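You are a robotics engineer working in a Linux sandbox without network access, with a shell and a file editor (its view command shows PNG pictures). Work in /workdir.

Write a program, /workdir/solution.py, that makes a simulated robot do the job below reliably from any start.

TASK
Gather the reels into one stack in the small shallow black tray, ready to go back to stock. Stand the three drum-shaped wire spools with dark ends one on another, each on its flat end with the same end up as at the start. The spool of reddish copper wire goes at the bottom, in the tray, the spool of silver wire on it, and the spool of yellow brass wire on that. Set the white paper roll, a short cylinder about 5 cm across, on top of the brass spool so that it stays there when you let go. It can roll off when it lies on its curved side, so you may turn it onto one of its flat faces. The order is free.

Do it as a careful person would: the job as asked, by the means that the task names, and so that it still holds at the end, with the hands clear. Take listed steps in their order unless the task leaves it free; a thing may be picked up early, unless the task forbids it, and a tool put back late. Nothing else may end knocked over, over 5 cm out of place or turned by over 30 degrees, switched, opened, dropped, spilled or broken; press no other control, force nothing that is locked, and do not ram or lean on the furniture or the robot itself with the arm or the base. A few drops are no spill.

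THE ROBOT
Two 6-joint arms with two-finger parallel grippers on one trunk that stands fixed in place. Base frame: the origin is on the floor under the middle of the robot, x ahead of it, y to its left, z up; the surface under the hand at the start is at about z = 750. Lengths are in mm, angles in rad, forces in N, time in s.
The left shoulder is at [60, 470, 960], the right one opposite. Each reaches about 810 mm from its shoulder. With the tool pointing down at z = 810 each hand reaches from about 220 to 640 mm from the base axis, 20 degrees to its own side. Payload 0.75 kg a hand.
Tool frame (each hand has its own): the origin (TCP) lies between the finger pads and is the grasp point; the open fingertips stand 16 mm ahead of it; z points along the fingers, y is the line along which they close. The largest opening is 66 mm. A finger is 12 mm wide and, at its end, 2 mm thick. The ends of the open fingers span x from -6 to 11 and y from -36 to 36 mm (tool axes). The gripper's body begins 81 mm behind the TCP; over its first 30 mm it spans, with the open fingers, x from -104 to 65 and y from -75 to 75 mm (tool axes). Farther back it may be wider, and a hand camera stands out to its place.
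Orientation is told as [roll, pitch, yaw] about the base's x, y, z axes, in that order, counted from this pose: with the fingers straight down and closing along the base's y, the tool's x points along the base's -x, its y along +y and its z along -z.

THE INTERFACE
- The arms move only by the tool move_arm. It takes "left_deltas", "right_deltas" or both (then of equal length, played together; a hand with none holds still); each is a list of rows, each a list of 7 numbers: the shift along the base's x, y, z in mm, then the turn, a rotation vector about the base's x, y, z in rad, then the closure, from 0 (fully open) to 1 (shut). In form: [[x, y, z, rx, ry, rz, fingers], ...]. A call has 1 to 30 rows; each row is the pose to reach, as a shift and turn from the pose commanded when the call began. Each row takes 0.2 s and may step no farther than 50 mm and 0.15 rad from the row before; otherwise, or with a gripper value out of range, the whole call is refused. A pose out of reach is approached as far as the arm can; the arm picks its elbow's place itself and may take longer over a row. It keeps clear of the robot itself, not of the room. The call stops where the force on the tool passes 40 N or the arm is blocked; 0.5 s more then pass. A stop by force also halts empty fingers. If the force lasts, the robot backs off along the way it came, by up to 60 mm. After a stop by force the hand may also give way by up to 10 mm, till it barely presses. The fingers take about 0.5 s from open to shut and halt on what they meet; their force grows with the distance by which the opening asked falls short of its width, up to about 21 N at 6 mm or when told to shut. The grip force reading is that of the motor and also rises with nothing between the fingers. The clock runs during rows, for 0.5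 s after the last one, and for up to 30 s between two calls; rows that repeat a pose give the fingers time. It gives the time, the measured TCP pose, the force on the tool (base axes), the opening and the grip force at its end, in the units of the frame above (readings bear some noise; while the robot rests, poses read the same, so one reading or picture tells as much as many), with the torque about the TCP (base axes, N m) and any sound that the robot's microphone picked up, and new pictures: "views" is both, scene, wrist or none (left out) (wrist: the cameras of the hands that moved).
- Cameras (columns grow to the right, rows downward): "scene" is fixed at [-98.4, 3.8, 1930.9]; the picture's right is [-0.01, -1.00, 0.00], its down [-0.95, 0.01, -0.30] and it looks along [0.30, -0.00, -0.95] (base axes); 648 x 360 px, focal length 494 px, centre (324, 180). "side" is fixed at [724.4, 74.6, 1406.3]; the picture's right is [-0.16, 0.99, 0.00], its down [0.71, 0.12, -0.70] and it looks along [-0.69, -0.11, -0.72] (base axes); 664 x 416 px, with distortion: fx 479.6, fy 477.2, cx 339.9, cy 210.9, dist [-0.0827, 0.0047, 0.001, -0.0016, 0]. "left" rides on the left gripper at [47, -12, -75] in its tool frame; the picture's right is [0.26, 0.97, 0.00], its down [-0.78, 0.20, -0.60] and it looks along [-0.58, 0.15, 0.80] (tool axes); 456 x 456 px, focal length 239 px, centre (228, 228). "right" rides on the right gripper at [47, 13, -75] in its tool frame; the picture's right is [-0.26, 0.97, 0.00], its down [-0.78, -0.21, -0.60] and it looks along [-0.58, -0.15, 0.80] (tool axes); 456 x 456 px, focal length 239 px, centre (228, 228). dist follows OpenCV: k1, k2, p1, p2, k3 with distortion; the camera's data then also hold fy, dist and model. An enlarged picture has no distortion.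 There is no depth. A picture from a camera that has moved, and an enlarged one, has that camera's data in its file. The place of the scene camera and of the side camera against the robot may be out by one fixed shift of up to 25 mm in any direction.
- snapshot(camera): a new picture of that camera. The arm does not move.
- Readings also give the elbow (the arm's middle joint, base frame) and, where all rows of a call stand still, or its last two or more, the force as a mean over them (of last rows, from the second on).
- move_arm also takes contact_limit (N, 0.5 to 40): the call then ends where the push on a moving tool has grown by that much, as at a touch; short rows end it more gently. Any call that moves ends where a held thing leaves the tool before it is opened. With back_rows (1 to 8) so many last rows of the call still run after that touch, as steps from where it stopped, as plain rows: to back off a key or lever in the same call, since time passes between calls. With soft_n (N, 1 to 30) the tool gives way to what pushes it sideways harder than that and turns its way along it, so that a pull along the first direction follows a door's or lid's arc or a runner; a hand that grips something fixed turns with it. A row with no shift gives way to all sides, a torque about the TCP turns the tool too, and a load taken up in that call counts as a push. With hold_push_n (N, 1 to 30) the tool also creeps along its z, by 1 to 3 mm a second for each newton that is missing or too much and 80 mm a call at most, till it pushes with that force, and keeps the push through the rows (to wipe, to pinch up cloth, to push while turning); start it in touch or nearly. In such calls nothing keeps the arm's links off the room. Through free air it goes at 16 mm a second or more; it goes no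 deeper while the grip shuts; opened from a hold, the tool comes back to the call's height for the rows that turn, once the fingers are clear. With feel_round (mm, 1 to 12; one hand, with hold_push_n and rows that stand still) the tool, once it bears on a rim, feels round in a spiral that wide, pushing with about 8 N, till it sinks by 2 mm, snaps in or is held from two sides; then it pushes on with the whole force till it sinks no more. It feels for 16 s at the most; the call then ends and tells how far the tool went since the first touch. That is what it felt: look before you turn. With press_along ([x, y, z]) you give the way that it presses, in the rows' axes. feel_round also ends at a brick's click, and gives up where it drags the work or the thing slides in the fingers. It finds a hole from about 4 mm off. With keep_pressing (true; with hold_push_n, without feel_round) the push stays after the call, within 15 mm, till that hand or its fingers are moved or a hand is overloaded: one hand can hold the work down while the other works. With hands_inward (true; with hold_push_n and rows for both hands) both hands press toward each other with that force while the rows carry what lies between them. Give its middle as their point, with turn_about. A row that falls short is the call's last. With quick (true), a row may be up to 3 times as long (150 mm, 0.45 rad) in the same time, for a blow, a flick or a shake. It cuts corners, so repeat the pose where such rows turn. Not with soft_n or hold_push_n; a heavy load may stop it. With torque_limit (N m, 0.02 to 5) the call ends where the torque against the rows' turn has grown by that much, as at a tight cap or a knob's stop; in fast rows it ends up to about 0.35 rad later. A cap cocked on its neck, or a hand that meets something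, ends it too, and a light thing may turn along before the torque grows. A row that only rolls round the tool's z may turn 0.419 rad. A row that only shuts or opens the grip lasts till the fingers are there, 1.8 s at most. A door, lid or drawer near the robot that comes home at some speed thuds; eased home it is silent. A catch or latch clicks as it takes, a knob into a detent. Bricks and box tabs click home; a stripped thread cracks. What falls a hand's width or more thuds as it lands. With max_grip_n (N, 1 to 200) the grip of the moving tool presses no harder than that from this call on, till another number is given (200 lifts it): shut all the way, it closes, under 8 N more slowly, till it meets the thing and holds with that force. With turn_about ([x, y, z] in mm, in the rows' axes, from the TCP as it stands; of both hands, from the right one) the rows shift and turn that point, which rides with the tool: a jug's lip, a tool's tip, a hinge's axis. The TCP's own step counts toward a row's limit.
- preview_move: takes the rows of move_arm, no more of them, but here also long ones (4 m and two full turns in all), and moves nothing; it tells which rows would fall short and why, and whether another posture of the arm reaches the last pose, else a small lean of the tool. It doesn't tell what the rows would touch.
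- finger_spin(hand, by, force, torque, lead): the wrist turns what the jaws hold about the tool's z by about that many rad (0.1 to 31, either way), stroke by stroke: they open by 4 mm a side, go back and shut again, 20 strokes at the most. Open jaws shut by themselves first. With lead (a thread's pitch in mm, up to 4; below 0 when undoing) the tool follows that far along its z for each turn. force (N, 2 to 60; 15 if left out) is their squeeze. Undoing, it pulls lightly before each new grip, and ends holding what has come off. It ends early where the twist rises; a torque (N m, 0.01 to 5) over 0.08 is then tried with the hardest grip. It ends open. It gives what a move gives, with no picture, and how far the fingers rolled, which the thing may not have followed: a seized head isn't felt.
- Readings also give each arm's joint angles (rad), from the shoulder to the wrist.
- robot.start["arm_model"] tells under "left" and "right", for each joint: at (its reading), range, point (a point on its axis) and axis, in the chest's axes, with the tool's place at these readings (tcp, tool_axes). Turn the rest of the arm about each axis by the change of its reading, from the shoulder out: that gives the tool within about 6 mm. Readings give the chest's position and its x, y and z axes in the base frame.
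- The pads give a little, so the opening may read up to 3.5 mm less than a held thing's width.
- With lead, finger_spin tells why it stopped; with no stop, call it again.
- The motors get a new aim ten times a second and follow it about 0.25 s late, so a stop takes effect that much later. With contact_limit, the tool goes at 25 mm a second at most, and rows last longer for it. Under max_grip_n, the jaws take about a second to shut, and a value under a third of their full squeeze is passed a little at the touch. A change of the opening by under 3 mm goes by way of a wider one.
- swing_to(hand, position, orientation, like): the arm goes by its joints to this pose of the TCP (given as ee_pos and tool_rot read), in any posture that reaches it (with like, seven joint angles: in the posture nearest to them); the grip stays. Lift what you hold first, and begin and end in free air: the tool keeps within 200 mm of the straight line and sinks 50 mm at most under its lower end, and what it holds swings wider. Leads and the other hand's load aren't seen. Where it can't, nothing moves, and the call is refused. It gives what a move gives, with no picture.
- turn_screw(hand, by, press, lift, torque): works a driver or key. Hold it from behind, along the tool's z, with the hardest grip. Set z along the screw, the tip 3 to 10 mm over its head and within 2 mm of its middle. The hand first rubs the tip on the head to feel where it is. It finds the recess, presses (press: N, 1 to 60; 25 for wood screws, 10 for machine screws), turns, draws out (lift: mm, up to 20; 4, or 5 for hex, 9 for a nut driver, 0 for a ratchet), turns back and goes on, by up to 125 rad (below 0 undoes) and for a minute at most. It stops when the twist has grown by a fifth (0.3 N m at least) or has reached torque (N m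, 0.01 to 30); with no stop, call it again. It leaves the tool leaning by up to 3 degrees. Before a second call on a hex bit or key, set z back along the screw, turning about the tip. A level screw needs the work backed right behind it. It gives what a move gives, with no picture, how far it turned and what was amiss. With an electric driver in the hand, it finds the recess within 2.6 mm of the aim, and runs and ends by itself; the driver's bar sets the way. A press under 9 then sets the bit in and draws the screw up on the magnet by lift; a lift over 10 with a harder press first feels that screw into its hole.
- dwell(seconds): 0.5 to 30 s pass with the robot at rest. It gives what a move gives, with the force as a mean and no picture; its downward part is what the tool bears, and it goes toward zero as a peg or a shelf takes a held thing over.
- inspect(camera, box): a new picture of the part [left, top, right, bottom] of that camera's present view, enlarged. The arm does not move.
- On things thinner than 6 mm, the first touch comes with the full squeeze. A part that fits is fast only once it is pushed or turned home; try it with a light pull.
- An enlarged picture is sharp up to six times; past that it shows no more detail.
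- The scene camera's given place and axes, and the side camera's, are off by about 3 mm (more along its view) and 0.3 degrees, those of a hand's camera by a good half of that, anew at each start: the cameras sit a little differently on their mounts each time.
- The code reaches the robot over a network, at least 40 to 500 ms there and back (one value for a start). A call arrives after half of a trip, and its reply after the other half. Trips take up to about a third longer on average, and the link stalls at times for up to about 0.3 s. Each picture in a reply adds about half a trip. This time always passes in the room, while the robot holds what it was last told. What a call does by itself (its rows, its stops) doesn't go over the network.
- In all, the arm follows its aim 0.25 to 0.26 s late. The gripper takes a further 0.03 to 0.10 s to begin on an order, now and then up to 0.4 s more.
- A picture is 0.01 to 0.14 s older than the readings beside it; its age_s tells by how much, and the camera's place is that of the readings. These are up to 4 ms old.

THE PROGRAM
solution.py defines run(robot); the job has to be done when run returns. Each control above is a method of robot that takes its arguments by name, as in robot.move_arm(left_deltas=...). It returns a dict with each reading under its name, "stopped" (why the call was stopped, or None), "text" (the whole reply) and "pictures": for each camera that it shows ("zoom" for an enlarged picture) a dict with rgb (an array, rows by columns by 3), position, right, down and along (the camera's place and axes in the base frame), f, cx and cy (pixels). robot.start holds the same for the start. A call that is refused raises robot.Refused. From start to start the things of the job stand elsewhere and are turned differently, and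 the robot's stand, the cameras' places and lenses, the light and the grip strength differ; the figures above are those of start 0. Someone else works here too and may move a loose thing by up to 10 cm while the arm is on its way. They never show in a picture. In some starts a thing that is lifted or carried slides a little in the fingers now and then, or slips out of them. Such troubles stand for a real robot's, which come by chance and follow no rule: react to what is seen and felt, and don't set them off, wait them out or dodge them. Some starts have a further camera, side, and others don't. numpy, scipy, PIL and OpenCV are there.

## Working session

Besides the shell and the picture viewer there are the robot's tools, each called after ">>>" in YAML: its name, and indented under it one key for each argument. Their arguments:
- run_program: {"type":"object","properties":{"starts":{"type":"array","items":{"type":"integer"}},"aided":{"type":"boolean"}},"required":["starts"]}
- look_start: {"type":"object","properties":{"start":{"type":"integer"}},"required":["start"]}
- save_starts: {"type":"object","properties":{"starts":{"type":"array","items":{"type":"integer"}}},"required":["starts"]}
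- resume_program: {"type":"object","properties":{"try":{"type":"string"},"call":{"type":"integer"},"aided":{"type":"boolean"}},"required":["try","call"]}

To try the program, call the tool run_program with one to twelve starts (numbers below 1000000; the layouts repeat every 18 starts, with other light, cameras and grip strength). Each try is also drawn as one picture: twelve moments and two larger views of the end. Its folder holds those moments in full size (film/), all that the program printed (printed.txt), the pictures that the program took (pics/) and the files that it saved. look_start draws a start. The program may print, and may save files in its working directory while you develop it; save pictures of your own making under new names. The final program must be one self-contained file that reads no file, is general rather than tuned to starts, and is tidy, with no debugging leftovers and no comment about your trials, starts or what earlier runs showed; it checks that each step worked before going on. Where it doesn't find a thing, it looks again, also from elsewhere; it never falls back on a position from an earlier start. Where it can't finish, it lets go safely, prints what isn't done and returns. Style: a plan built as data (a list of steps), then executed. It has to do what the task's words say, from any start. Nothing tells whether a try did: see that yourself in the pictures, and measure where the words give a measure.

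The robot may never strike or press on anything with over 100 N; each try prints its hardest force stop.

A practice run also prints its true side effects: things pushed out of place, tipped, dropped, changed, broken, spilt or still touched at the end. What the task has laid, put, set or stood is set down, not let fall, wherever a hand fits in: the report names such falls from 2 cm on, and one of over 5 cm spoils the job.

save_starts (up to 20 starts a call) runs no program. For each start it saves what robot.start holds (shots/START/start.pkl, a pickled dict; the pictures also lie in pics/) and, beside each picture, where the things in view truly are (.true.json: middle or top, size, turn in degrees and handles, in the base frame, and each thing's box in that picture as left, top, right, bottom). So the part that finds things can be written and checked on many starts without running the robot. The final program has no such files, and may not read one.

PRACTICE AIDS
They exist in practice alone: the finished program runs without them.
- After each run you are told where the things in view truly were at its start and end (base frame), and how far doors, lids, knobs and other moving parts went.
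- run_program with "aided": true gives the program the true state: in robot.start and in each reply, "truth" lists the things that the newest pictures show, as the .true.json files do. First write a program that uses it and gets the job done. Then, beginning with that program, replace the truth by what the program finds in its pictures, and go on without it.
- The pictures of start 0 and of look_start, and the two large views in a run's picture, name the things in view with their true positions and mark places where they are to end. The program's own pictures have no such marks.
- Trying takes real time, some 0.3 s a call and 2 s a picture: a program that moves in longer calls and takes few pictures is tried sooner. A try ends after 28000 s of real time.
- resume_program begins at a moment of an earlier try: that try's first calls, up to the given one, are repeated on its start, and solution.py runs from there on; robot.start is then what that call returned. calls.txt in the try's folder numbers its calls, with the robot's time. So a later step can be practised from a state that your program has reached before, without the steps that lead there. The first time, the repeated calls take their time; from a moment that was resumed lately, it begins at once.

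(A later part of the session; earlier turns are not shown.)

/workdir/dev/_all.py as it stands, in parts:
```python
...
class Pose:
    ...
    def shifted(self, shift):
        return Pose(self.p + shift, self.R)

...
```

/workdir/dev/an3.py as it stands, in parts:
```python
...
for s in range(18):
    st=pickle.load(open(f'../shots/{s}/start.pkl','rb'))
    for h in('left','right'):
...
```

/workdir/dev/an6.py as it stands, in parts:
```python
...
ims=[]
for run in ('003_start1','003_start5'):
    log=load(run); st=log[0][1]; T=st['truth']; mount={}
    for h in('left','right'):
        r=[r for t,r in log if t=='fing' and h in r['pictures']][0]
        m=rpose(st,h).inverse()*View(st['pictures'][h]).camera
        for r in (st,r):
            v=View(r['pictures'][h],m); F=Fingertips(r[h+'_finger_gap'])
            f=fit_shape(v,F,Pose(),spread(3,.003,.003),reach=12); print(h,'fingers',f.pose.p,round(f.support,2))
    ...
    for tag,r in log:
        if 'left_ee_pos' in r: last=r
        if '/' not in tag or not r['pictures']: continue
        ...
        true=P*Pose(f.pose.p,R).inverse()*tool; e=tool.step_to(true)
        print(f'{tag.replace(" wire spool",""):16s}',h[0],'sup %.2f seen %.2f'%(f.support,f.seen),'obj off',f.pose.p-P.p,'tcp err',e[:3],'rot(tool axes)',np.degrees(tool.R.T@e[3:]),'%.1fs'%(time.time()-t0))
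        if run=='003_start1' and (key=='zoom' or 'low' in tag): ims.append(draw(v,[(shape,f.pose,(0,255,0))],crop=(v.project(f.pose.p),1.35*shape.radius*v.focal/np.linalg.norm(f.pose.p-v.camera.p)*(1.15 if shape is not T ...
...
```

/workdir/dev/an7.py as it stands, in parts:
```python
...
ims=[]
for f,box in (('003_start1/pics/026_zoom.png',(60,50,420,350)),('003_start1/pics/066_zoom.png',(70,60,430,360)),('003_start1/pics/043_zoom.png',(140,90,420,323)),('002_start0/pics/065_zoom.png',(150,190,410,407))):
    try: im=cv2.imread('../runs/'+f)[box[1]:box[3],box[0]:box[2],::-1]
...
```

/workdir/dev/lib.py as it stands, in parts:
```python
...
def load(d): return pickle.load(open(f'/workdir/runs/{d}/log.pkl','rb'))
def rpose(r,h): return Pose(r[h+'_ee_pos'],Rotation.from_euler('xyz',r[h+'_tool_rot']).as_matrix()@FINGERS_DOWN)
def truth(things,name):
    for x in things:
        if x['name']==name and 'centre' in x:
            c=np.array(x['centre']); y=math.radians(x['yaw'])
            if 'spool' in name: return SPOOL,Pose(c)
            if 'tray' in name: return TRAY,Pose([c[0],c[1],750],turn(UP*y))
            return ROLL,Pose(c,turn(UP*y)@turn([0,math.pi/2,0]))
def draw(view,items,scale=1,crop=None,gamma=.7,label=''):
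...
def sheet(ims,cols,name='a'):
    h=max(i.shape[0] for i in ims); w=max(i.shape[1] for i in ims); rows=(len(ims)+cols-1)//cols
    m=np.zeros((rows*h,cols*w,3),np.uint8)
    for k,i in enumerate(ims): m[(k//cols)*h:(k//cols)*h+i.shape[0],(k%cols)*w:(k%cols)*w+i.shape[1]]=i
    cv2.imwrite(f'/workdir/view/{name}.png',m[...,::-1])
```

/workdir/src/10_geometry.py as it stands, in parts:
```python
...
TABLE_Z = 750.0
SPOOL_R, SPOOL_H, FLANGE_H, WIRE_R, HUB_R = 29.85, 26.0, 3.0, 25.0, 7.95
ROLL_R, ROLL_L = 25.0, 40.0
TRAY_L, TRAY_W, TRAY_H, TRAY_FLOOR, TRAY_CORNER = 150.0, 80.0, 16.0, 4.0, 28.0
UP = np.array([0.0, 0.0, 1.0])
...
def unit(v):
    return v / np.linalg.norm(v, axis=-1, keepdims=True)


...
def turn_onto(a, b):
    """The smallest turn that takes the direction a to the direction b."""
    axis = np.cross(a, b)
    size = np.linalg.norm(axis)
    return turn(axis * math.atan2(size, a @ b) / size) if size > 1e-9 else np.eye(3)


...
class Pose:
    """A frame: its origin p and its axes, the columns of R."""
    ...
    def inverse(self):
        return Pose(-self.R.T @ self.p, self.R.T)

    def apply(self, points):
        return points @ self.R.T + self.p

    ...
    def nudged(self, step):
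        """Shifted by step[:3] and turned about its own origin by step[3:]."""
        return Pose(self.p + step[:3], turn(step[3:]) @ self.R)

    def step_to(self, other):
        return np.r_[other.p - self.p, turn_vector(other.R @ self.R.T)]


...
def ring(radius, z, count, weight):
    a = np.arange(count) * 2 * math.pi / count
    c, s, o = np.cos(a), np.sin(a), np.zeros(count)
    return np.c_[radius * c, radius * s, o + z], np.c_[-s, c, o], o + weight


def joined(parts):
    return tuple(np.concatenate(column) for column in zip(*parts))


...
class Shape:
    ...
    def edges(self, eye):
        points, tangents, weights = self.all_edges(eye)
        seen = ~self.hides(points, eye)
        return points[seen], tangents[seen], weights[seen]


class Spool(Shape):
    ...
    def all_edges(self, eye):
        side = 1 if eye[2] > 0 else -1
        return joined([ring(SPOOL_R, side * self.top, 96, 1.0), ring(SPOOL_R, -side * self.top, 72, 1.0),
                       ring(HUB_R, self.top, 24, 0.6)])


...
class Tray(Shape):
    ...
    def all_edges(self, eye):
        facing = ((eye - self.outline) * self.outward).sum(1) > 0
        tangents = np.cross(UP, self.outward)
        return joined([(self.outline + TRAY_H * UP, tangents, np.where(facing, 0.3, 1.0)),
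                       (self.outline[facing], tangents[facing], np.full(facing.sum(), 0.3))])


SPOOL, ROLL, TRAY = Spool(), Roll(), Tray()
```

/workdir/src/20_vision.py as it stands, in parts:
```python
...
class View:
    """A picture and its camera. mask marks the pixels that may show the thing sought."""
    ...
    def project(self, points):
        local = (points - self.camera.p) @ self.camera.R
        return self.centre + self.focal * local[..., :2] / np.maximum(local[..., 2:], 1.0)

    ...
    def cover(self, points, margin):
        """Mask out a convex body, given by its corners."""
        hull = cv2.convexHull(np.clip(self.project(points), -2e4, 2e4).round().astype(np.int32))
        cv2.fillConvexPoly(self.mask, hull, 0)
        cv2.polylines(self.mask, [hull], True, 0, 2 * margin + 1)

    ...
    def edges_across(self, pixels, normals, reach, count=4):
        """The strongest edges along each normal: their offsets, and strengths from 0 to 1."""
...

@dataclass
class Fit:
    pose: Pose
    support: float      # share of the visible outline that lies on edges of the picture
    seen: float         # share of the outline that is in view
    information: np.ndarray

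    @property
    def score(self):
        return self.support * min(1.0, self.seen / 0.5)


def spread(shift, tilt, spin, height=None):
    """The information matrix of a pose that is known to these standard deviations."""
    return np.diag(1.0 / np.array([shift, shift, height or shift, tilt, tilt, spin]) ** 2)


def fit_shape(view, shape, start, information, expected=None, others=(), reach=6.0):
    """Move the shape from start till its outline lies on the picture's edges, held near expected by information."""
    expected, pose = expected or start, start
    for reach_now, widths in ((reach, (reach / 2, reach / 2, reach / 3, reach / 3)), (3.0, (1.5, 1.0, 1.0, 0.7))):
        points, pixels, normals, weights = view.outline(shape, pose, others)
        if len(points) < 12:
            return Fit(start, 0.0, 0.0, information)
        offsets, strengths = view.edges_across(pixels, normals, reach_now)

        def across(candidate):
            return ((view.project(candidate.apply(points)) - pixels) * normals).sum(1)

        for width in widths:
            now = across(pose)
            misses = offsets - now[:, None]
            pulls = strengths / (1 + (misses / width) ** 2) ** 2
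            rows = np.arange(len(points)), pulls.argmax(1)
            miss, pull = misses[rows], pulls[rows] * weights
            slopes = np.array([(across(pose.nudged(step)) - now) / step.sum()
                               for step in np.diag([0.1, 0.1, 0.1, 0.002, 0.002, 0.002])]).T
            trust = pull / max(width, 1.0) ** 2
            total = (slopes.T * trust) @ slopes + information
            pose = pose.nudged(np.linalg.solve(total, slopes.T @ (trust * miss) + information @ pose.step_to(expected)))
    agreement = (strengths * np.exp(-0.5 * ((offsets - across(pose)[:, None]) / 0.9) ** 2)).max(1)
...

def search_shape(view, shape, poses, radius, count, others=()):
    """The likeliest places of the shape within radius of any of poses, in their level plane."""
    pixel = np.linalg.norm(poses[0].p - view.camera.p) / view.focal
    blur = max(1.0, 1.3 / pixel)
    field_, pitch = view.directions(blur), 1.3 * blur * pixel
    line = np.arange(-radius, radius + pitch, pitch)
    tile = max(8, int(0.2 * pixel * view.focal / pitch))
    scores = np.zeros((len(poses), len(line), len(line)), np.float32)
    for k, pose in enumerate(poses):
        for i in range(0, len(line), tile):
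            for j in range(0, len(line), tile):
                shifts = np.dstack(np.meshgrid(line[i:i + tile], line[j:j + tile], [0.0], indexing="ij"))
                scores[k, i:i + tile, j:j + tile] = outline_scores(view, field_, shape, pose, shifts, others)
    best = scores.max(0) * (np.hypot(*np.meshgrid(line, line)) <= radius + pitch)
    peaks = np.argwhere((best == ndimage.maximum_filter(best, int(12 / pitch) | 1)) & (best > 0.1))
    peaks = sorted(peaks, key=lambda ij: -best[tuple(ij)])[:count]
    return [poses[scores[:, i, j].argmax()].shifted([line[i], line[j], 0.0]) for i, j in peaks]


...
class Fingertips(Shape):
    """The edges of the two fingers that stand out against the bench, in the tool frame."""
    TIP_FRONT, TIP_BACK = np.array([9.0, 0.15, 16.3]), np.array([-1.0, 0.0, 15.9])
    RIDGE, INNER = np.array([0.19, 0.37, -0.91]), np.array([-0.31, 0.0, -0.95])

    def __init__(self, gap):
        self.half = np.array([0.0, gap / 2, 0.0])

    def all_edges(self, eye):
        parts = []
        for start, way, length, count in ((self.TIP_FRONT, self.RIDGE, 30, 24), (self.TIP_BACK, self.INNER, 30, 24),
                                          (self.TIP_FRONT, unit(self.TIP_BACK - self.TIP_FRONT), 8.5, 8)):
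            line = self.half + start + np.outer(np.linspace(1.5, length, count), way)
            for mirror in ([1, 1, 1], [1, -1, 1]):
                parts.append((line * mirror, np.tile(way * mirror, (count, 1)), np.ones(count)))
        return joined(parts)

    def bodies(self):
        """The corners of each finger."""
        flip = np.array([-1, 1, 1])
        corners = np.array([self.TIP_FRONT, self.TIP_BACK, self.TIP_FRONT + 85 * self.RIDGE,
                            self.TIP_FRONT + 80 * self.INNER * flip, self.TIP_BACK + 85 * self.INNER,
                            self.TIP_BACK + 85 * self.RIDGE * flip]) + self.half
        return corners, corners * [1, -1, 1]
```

View /workdir/view/a.png

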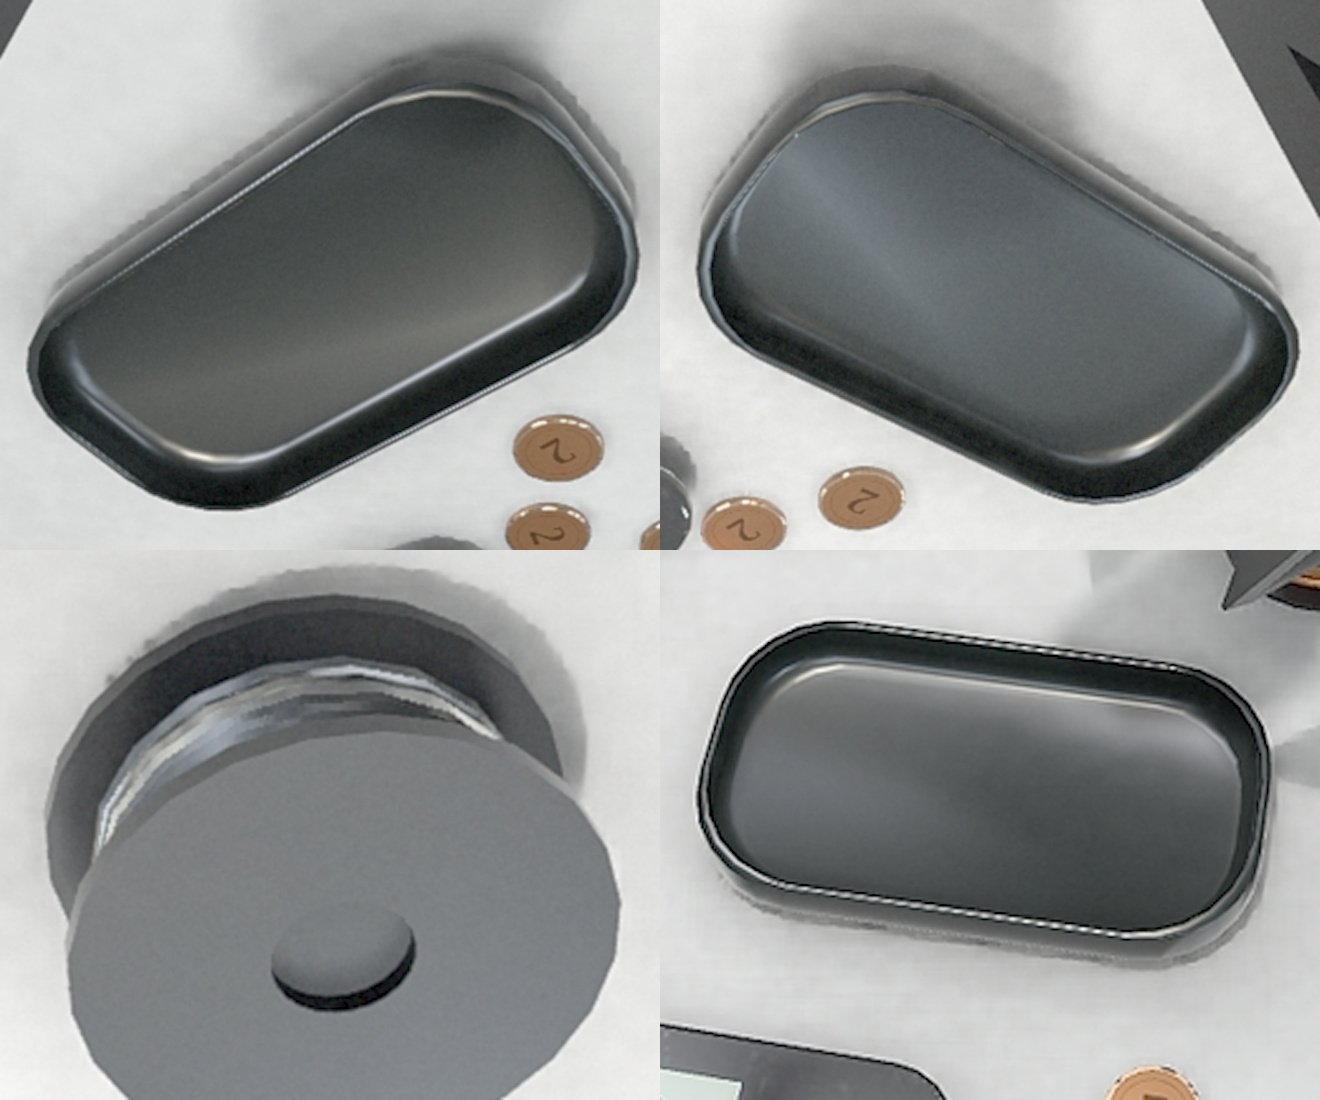

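```bash
cd /workdir/src; python3 - <<'E'
import re
s=open('10_geometry.py').read()
s=s.replace('''SPOOL_R, SPOOL_H, FLANGE_H, WIRE_R, HUB_R = 29.85, 26.0, 3.0, 25.0, 7.95''','''SPOOL_R, SPOOL_H, FLANGE_H, WIRE_R, HUB_R = 29.85, 26.0, 2.0, 25.0, 7.95''')
s=s.replace('''TRAY_L, TRAY_W, TRAY_H, TRAY_FLOOR, TRAY_CORNER = 150.0, 80.0, 16.0, 4.0, 28.0''','''TRAY_L, TRAY_W, TRAY_H, TRAY_FLOOR = 150.0, 80.0, 16.0, 4.0
TRAY_CORNER, TRAY_RIM, TRAY_FILLET = 28.0, 1.5, 7.0''')
s=s.replace('''        side = 1 if eye[2] > 0 else -1
        return joined([ring(SPOOL_R, side * self.top, 96, 1.0), ring(SPOOL_R, -side * self.top, 72, 1.0),
                       ring(HUB_R, self.top, 24, 0.6)])
''','''        parts = [ring(HUB_R, self.top, 24, 0.5)]
        for z, face in ((self.top, 1), (self.top - FLANGE_H, -1), (FLANGE_H - self.top, 1), (-self.top, -1)):
            points, tangents, weights = ring(SPOOL_R, z, 72, 1.0)
            crease = (face * (eye[2] - z) > 0) & (((eye - points) * points)[:, :2].sum(1) > 0)
            parts.append((points, tangents, np.where(crease, 0.4, weights)))
        return joined(parts)
''')
s=s.replace('''        facing = ((eye - self.outline) * self.outward).sum(1) > 0
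        tangents = np.cross(UP, self.outward)
        return joined([(self.outline + TRAY_H * UP, tangents, np.where(facing, 0.3, 1.0)),
                       (self.outline[facing], tangents[facing], np.full(facing.sum(), 0.3))])
''','''        ray = eye - self.outline - TRAY_H / 2 * UP
        out = (ray * self.outward).sum(1)
        grazed = unit(ray[:, 2:] * self.outward - out[:, None] * UP)
        rim = self.outline - TRAY_RIM * self.outward + (TRAY_H - TRAY_RIM) * UP
        fillet = self.outline + TRAY_FILLET * (UP - self.outward + grazed)
        tangents, near, wall = np.cross(UP, self.outward), out > 0, out > 0.3 * ray[:, 2]
        outline = np.where(near[:, None], fillet, rim + TRAY_RIM * grazed)
        return joined([(outline, tangents, np.where(wall, 0.4, 1.0)),
                       ((rim - TRAY_RIM * grazed)[wall], tangents[wall], np.full(wall.sum(), 0.3))])
''')
open('10_geometry.py','w').write(s)
s=open('20_vision.py').read()
a=s.index('@dataclass\nclass Fit'); b=s.index('def search_shape')
s=s[:a]+'''@dataclass
class Fit:
    pose: Pose
    support: float      # share of the visible outline that lies on edges of the picture
    seen: float         # share of the outline that is in view
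    information: np.ndarray
    score: float = -9.0


def spread(shift, tilt, spin, height=None):
    """The information matrix of a pose that is known to these standard deviations."""
    return np.diag(1.0 / np.array([shift, shift, height or shift, tilt, tilt, spin]) ** 2)


def settle_shape(view, shape, pose, expected, information, others, reach):
    """Move the shape from pose till its outline lies on the nearest edges, held near expected by information."""
    for reach_now, widths in ((reach, (reach / 2, reach / 3, reach / 4)), (3.0, (1.2, 1.0, 0.8))):
        points, pixels, normals, weights = view.outline(shape, pose, others)
        if len(points) < 12:
            return Fit(pose, 0.0, 0.0, information)
        offsets, strengths = view.edges_across(pixels, normals, reach_now)

        def across(candidate):
            return ((view.project(candidate.apply(points)) - pixels) * normals).sum(1)

        slopes = np.array([across(pose.nudged(step)) / step.sum()
                           for step in np.diag([0.1, 0.1, 0.1, 0.002, 0.002, 0.002])]).T
        for width in widths:
            misses = offsets - across(pose)[:, None]
            pulls = strengths / (1 + (misses / width) ** 2 / 2) ** 2
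            rows = np.arange(len(points)), pulls.argmax(1)
            trust = pulls[rows] * weights / max(width, 1.5) ** 2
            total = (slopes.T * trust) @ slopes + information
            pull = slopes.T @ (trust * misses[rows]) + information @ pose.step_to(expected)
            pose = pose.nudged(np.linalg.solve(total, pull))
    agreement = (strengths * np.exp(-0.5 * ((offsets - across(pose)[:, None]) / 0.9) ** 2)).max(1)
    support = float(agreement @ weights / weights.sum())
    seen = float(weights.sum() / shape.edges(pose.inverse().apply(view.camera.p))[2].sum())
    off = pose.step_to(expected)
    score = support * min(1.0, 0.6 + seen) - 0.006 * off @ information @ off
    return Fit(pose, support, seen, total, score)


def fit_shape(view, shape, starts, expected, information, others=(), hops=10):
    """The best fit from any of starts; small hops take it off neighbouring edges."""
    best = max((settle_shape(view, shape, start, expected, information, others, 8.0) for start in starts),
               key=lambda fit: fit.score)
    chance = np.random.default_rng(0)
    for _ in range(hops):
        loose = np.linalg.inv(best.information / 250 + information)
        hop = np.linalg.cholesky(loose) @ chance.standard_normal(6)
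        fit = settle_shape(view, shape, best.pose.nudged(hop), expected, information, others, 6.0)
        if fit.score > best.score:
            best = fit
    return best


'''+s[b:]
open('20_vision.py','w').write(s)
E
cd ../dev; cat > an8.py <<'E'
from lib import *
import lib
from scipy.optimize import least_squares
# finger model: alternate between each picture's mount fit and the shared edge directions
data=[]
for s in range(18):
    st=pickle.load(open(f'../shots/{s}/start.pkl','rb'))
    for h in('left','right'):
        m=rpose(st,h).inverse()*View(st['pictures'][h]).camera
        data.append((View(st['pictures'][h],m),st[h+'_finger_gap']))
for run in ('003_start1','003_start5'):
    for t,r in load(run):
        if t in('fing','f25','f0'):
            h=list(r['pictures'])[0]; m=rpose(r,h).inverse()*View(r['pictures'][h]).camera
            data.append((View(r['pictures'][h],m),r[h+'_finger_gap']))
F=Fingertips
def setp(x):
    F.TIP_FRONT,F.TIP_BACK=x[:3].copy(),x[3:6].copy(); F.RIDGE=unit(np.array([x[6],x[7],-1.])); F.INNER=unit(np.array([x[8],x[9],-1.]))
x=np.r_[F.TIP_FRONT,F.TIP_BACK,F.RIDGE[:2]/-F.RIDGE[2],F.INNER[:2]/-F.INNER[2]]; x0=x.copy()
for it in range(4):
    setp(x); obs=[];sup=[];P=[]
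    for v,g in data:
        f=fit_shape(v,F(g),[Pose([a,b,0]) for a in(-2,2) for b in(-2,2)],Pose(),spread(2,.003,.003),hops=3); sup.append(f.support); P.append(f.pose.p)
        pts,tn,w=F(g).edges(None); pix=v.project(f.pose.apply(pts)); al=unit(v.project(f.pose.apply(pts+.1*tn))-pix); n=np.c_[-al[:,1],al[:,0]]
        o,s=v.edges_across(pix,n,4); obs.append((v,g,f.pose,pix+o[:,:1]*n,n,s[:,0]))
    def res(y):
        setp(y[:10]); D=y[10:].reshape(-1,3)
        return np.concatenate([((v.project(p.apply(F(g).edges(None)[0])+d)-q)*n).sum(1)*s for (v,g,p,q,n,s),d in zip(obs,D)]+[(D+np.array(P)).ravel()*.15,(y[:10]-x0)*.1])
    x=least_squares(res,np.r_[x,np.zeros(3*len(obs))],loss='cauchy',f_scale=.5,max_nfev=6).x[:10]
    print(it,'support %.2f min %.2f'%(np.mean(sup),min(sup)),np.mean(P,0),np.std(P,0),x.round(3).tolist())
setp(x); print(F.RIDGE.round(3).tolist(),F.INNER.round(3).tolist())
print(np.array(P[36:]).round(1).tolist(),np.array(P)[[2,3,10,11]].round(1).tolist())
E
time python3 an8.py
```

```text
0 support 0.65 min 0.48 [ 0.3  0.2 -1.1] [1.7 1.2 1.6] [8.975, 0.073, 16.321, -0.987, -0.064, 15.925, 0.194, 0.464, -0.165, -0.005]
1 support 0.80 min 0.55 [ 0.2  0.2 -0.8] [1.7 1.3 1.5] [8.979, 0.087, 16.282, -0.818, -0.143, 15.852, 0.197, 0.456, -0.245, 0.044]
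2 support 0.87 min 0.55 [ 0.1  0.2 -0.5] [1.7 1.3 1.6] [8.98, 0.089, 16.281, -0.817, -0.141, 15.85, 0.198, 0.454, -0.287, 0.06]
3 support 0.91 min 0.57 [ 0.2  0.2 -0.8] [1.7 1.2 1.6] [9.036, 0.128, 16.067, -0.79, -0.237, 15.304, 0.187, 0.493, -0.354, 0.095]
[0.165, 0.436, -0.885] [-0.332, 0.089, -0.939]
[[2.7, -0.8, -3.1], [2.6, -0.8, -3.4], [2.5, -0.8, -3.4], [-0.2, 1.2, 0.0], [-0.5, 0.8, -0.7], [-0.6, 1.1, -0.2], [2.7, -0.7, 0.5], [3.2, -0.7, 0.2], [3.0, -0.6, 0.6], [0.4, -0.1, -2.3], [0.7, -0.2, -3.0], [0.1, -0.4, -2.3]] [[2.0, -0.9, -3.7], [-1.1, 0.6, -0.4], [3.1, -0.5, 0.5], [0.1, 0.1, -2.0]]
real	0m19.003s
user	0m20.313s
sys	0m0.460s
```

```bash
cd /workdir/src; python3 - <<'E'
s=open('20_vision.py').read()
s=s.replace('np.array([9.0, 0.15, 16.3]), np.array([-1.0, 0.0, 15.9])','np.array([9.03, 0.12, 16.1]), np.array([-0.8, -0.2, 15.5])').replace('np.array([0.19, 0.37, -0.91]), np.array([-0.31, 0.0, -0.95])','np.array([0.165, 0.436, -0.885]), np.array([-0.332, 0.089, -0.939])')
open('20_vision.py','w').write(s)
E
cd ../dev; sed -i 's/max_nfev=6/max_nfev=25/' an8.py; echo "print(np.round(sup,2).tolist())" >> an8.py; time python3 an8.py
```

```text
0 support 0.93 min 0.58 [ 0.2  0.2 -0.7] [1.8 1.2 1.6] [8.404, 0.88, 17.481, -1.666, 0.538, 16.588, 0.18, 0.516, -0.361, 0.099]
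1 support 0.93 min 0.76 [-0.1  0.2  0.1] [1.8 1.2 1.7] [8.513, 0.787, 17.215, -1.525, 0.439, 16.322, 0.176, 0.53, -0.363, 0.1]
2 support 0.93 min 0.76 [-0.1  0.2  0.1] [1.8 1.2 1.7] [8.536, 0.767, 17.161, -1.505, 0.423, 16.274, 0.174, 0.537, -0.364, 0.101]
3 support 0.93 min 0.58 [-0.1  0.2  0.1] [1.8 1.2 1.7] [8.5, 0.798, 17.249, -1.557, 0.459, 16.37, 0.173, 0.542, -0.365, 0.101]
[0.15, 0.471, -0.869] [-0.342, 0.094, -0.935]
[[2.6, -0.4, -2.4], [2.0, -0.4, -1.9], [2.4, -0.5, -2.7], [-0.5, 0.8, 0.8], [-1.2, 0.4, 1.0], [-0.9, 0.8, 0.6], [2.5, -0.3, 1.3], [2.6, -0.3, 1.9], [2.9, -0.3, 1.4], [0.2, -0.5, -1.6], [0.1, -0.7, -1.4], [-0.1, -0.8, -1.5]] [[1.8, -0.5, -3.0], [-1.4, 0.2, 0.4], [2.9, -0.2, 1.3], [-0.1, -0.3, -1.3]]
[0.81, 0.76, 0.96, 0.88, 0.98, 0.97, 0.98, 0.96, 0.98, 0.95, 0.96, 0.9, 0.98, 0.91, 0.98, 0.88, 0.98, 0.98, 0.98, 0.91, 0.81, 0.89, 0.98, 0.8, 0.89, 0.83, 0.97, 0.97, 0.98, 0.58, 0.82, 0.88, 0.96, 0.95, 0.96, 0.93, 0.99, 0.98, 0.99, 0.98, 0.98, 0.98, 0.89, 0.94, 0.88, 0.99, 0.98, 0.99]
real	0m33.580s
user	0m38.294s
sys	0m0.343s
```

```bash
cd /workdir/src; python3 - <<'E'
s=open('20_vision.py').read()
s=s.replace('np.array([9.03, 0.12, 16.1]), np.array([-0.8, -0.2, 15.5])','np.array([8.55, 0.75, 17.1]), np.array([-1.5, 0.4, 16.2])').replace('np.array([0.165, 0.436, -0.885]), np.array([-0.332, 0.089, -0.939])','np.array([0.151, 0.468, -0.871]), np.array([-0.341, 0.094, -0.935])')
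open('20_vision.py','w').write(s)
E
cd ../dev; cat > ds.py <<'E'
from lib import *
def dataset(runs=('003_start1','003_start5')):
    out=[]
    for run in runs:
        log=load(run); st=log[0][1]; T=st['truth']; mount={}
        for h in('left','right'):
            r=[r for t,r in log if t=='fing' and h in r['pictures']][0]
            m=rpose(r,h).inverse()*View(r['pictures'][h]).camera
            f=fit_shape(View(r['pictures'][h],m),Fingertips(r[h+'_finger_gap']),[Pose([a,b,0]) for a in(-2,2) for b in(-2,2)],Pose(),spread(2,.003,.003),hops=3)
            mount[h]=f.pose.inverse()*m
        for tag,r in log:
            if 'left_ee_pos' in r: last=r
            if '/' not in tag or not r['pictures']: continue
            key=list(r['pictures'])[0]
            if key!='zoom': h=key
            tool=rpose(last,h); v=View(r['pictures'][key],tool*mount[h])
            for b in Fingertips(66).bodies(): v.cover(tool.apply(b),int(3*v.focal/239))
            out.append((run,tag.replace(' wire spool',''),h,tool,v,*truth(T,tag.split('/')[0]),last))
    return out
E
cat > an9.py <<'E'
from ds import *
import lib
D=dataset(); info=spread(15,.05,.06,8); P0={}
for k,(run,tag,h,tool,v,shape,P,r) in enumerate(D):
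    P0[k]=fit_shape(v,shape,search_shape(v,shape,[P.shifted([0,0,dz]) for dz in(-8,0,8)],35,3),P,info).pose
def ev(kind,zoom):
    s=[]
    for k,(run,tag,h,tool,v,shape,P,r) in enumerate(D):
        if isinstance(shape,kind) and (not zoom or 'zoom' in tag):
            sh=kind()
            if kind is Spool: sh.cylinders=((lib.SPOOL_R,13-lib.FLANGE_H,13),(lib.WIRE_R,-13,13),(lib.SPOOL_R,-13,lib.FLANGE_H-13))
            s.append(fit_shape(v,sh,[P0[k]],P,info,hops=6).support)
    return round(np.mean(s),3)
def sweep(name,vals,kind,zoom=False):
    r={}
    for x in vals: setattr(lib,name,x); r[x]=ev(kind,zoom)
    setattr(lib,name,max(r,key=r.get)); print(name,{k:float(v) for k,v in r.items()})
sweep('FLANGE_H',[1.5,2,2.5,3],Spool,True); sweep('HUB_R',[7.5,7.75,8,8.25],Spool,True); sweep('WIRE_R',[24,25,26,27],Spool,True)
for _ in range(2):
    sweep('TRAY_CORNER',[24,26,27,28,30,32],Tray); sweep('TRAY_FILLET',[5,7,8,9,11],Tray); sweep('TRAY_RIM',[.5,1,1.5,2],Tray); sweep('TRAY_W',[79,80,81],Tray)
E
time python3 an9.py
```

```text
FLANGE_H {1.5: 0.619, 2: 0.661, 2.5: 0.722, 3: 0.767}
HUB_R {7.5: 0.74, 7.75: 0.762, 8: 0.765, 8.25: 0.742}
WIRE_R {24: 0.765, 25: 0.765, 26: 0.765, 27: 0.765}
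TRAY_CORNER {24: 0.759, 26: 0.81, 27: 0.829, 28: 0.848, 30: 0.888, 32: 0.841}
TRAY_FILLET {5: 0.868, 7: 0.888, 8: 0.887, 9: 0.891, 11: 0.888}
TRAY_RIM {0.5: 0.893, 1: 0.894, 1.5: 0.891, 2: 0.887}
TRAY_W {79: 0.884, 80: 0.894, 81: 0.888}
TRAY_CORNER {24: 0.755, 26: 0.808, 27: 0.83, 28: 0.854, 30: 0.894, 32: 0.857}
TRAY_FILLET {5: 0.877, 7: 0.891, 8: 0.891, 9: 0.894, 11: 0.885}
TRAY_RIM {0.5: 0.893, 1: 0.894, 1.5: 0.891, 2: 0.887}
TRAY_W {79: 0.884, 80: 0.894, 81: 0.888}
real	0m31.339s
user	0m30.723s
sys	0m0.454s
```

```bash
cd /workdir/src; sed -i 's/29.85, 26.0, 2.0, 25.0, 7.95/29.85, 26.0, 3.0, 25.0, 7.9/; s/= 28.0, 1.5, 7.0/= 30.0, 1.2, 8.0/' 10_geometry.py; cd ../dev; cat > an10.py <<'E'
from ds import *
import lib
D=dataset(); ims=[]; out=[]
for k,(run,tag,h,tool,v,shape,P,r) in enumerate(D):
    f=fit_shape(v,shape,search_shape(v,shape,[P.shifted([0,0,dz]) for dz in(-8,0,8)],35,3),P,spread(15,.05,.06,8))
    R=f.pose.R if shape is not SPOOL else turn_onto(UP,f.pose.R[:,2])
    if shape is ROLL: R=turn_onto(P.R[:,2],f.pose.R[:,2])@P.R
    true=P*Pose(f.pose.p,R).inverse()*tool; e=tool.step_to(true)
    out.append((run,tag,h,tool,shape.__class__.__name__,P,f,r))
    if run=='003_start1' or 'zoom' in tag: print(f'{tag[:16]:16s}',h[0],'%.2f'%f.support,'obj off',f.pose.p-P.p,'tcp err',e[:3],'rot',np.degrees(tool.R.T@e[3:]))
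    if run=='003_start5' and ('zoom' in tag or 'low' in tag): ims.append(draw(v,[(shape,f.pose,(0,255,0))],crop=(v.project(f.pose.p),1.35*shape.radius*v.focal/np.linalg.norm(f.pose.p-v.camera.p)*(1.15 if shape is not TRAY else 1),340),label=tag))
sheet(ims,4)
pickle.dump([(a,b,c,(d.p,d.R),e,(P.p,P.R),(f.pose.p,f.pose.R,f.information),{k:v for k,v in r.items() if k!='pictures'}) for a,b,c,d,e,P,f,r in out],open('fits.pkl','wb'))
E
python3 an10.py
```

```text
brass/obl        l 0.84 obj off [-2.8  6.2 -5.5] tcp err [ 2.6 -3.2  3.3] rot [ 0.7 -1.   0. ]
brass/zoom       l 0.85 obj off [-1.   4.4 -2.7] tcp err [ 0.7 -1.5  0.4] rot [ 0.7 -1.   0. ]
brass/high       l 0.90 obj off [ 2.4  3.1 -1.2] tcp err [-2.8 -2.   1.2] rot [ 0.2 -0.5  0. ]
brass/low        l 0.88 obj off [ 0.6  5.1 -3.9] tcp err [ 0.  -4.3  3.9] rot [ 0.7 -0.1 -0. ]
brass/tilt       l 0.84 obj off [ 0.9  3.9 -1.1] tcp err [-0.1 -3.5  1.2] rot [ 0.6  0.2 -0.2]
brass/yaw        l 0.90 obj off [ 0.   5.1 -0.4] tcp err [ 0.4 -3.5  0.4] rot [ 1.2 -0.  -0. ]
copper/obl       l 0.83 obj off [-4.5  2.1 -6.6] tcp err [4.8 0.3 4.6] rot [ 0.4 -0.9  0. ]
copper/zoom      l 0.80 obj off [ 0.2  5.9 -3.7] tcp err [ 0.6 -2.8  1.3] rot [ 0.7 -1.1  0. ]
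copper/high      l 0.86 obj off [ 4.2  2.3 -1.9] tcp err [-2.2 -0.5  1.9] rot [ 1.1 -0.5  0. ]
copper/low       l 0.84 obj off [ 2.8  6.1 -5.5] tcp err [-1.6 -5.   5.6] rot [ 1.1 -0.5  0. ]
copper/tilt      l 0.80 obj off [ 2.1  4.6 -2.2] tcp err [-1.5 -4.3  2.2] rot [ 0.6 -0.1 -0.2]
copper/yaw       l 0.83 obj off [ 1.8  6.1 -1.1] tcp err [-1.1 -4.4  1.1] rot [ 1.3 -0.  -0. ]
black tray/obl   l 0.96 obj off [ 4.9  7.1 -4.8] tcp err [-7.2 -3.6  0.9] rot [ 0.2 -1.7 -0.2]
black tray/zoom  l 0.82 obj off [-1.2  5.5 -2.4] tcp err [ 2.1 -1.1 -0.4] rot [ 1.7 -1.3 -0.4]
black tray/high  l 0.91 obj off [ 4.1 -0.2 -6.8] tcp err [-4.7  0.1  6.8] rot [-0.6 -0.2 -0.9]
black tray/low   l 0.91 obj off [ 3.1  4.3 -7.3] tcp err [-8.  -2.4  7. ] rot [-2.3 -2.9 -0.1]
silver/obl       r 0.84 obj off [-10.1  13.2  -4.1] tcp err [ 15.5 -12.4   7. ] rot [-1.7  1.4  0. ]
silver/zoom      r 0.86 obj off [-7.3  7.6  0.1] tcp err [12.7 -9.3  0.6] rot [-2.3  0.5 -0. ]
silver/high      r 0.90 obj off [ 5.3  4.1 -2.1] tcp err [ 0.5 -2.8  2.3] rot [-2.   1.8  0. ]
silver/low       r 0.90 obj off [ 1.4  1.9 -4.7] tcp err [ 1.9 -1.5  4.6] rot [-2.   1.5  0. ]
silver/tilt      r 0.85 obj off [-0.9  4.2 -0.5] tcp err [ 5.  -4.6  0.4] rot [-3.   1.5  1. ]
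silver/yaw       r 0.89 obj off [ 1.1  2.5 -1.3] tcp err [ 2.9 -3.3  1.3] rot [-1.4  2.5  0. ]
tag roll/obl     r 0.84 obj off [-0.7 -0.7  1.6] tcp err [ 0.1  4.9 -0.2] rot [-2.9  0.4  4.8]
tag roll/zoom    r 0.89 obj off [-1.   4.5  1.9] tcp err [-1.6  2.6 -0.8] rot [-2.6  0.4  5.9]
tag roll/high    r 0.85 obj off [ 9.2 -0.6 -0.6] tcp err [-5.5 -3.2  0.9] rot [-2.9  0.4  5.9]
tag roll/low     r 0.85 obj off [ 2.6 -1.2 -3.7] tcp err [-0.6 -1.2  3.7] rot [-2.1  0.3  6.4]
tag roll/tilt    r 0.84 obj off [2.1 0.4 1.1] tcp err [ 0.6 -3.6 -1.1] rot [-1.1  0.5  7.5]
tag roll/yaw     r 0.72 obj off [ 3.9 -1.9 -1.6] tcp err [ 1.  -3.7  1.8] rot [-4.6  2.7  4.4]
black tray/obl   r 0.86 obj off [-6.8 18.3 -5.4] tcp err [ -2.1 -20.4  -1.3] rot [-3.1 -2.3  5.2]
black tray/zoom  r 0.60 obj off [-7.5  7.9 -1.9] tcp err [ 5.3 -8.7  0.1] rot [-3.2 -0.5  3.8]
black tray/high  r 0.85 obj off [ 5.   4.5 -6. ] tcp err [-2.5 -3.3  6.2] rot [-0.9  0.9  5. ]
black tray/low   r 0.77 obj off [ 1.9  1.4 -7. ] tcp err [-5.  -0.9  6.9] rot [ 1.8 -1.1  4.2]
black tray/tilt  r 0.73 obj off [-2.3  3.8  2.3] tcp err [ 0.7 -4.  -2.3] rot [ 2.3 -0.8  6.7]
black tray/yaw   r 0.78 obj off [  7.4   6.2 -10.6] tcp err [-12.3  -8.7   9.7] rot [-1.3 -3.   4.8]
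brass/zoom       l 0.85 obj off [ 9.3 -2.8  6.4] tcp err [-6.5 -0.6 -1.7] rot [-0.  2. -0.]
copper/zoom      l 0.86 obj off [ 9.3 -4.4  7.2] tcp err [-7.5  0.6 -2.3] rot [-0.2  2.  -0. ]
black tray/zoom  l 0.57 obj off [8.2 1.9 3.9] tcp err [  6.6  18.3 -13.5] rot [ 2.6 -3.8  7.2]
silver/zoom      r 0.55 obj off [  3.7 -14.1  -5.2] tcp err [-0.  13.5  7. ] rot [-1.3  0.8  0. ]
tag roll/zoom    r 0.89 obj off [-4.9 -7.5 -5.5] tcp err [5.7 5.4 5.5] rot [-1.7 -0.1  0.7]
black tray/zoom  r 0.85 obj off [ -0.7 -13.2  -5.9] tcp err [-0.6  6.4  1.4] rot [-2.6 -2.2  1.1]
```

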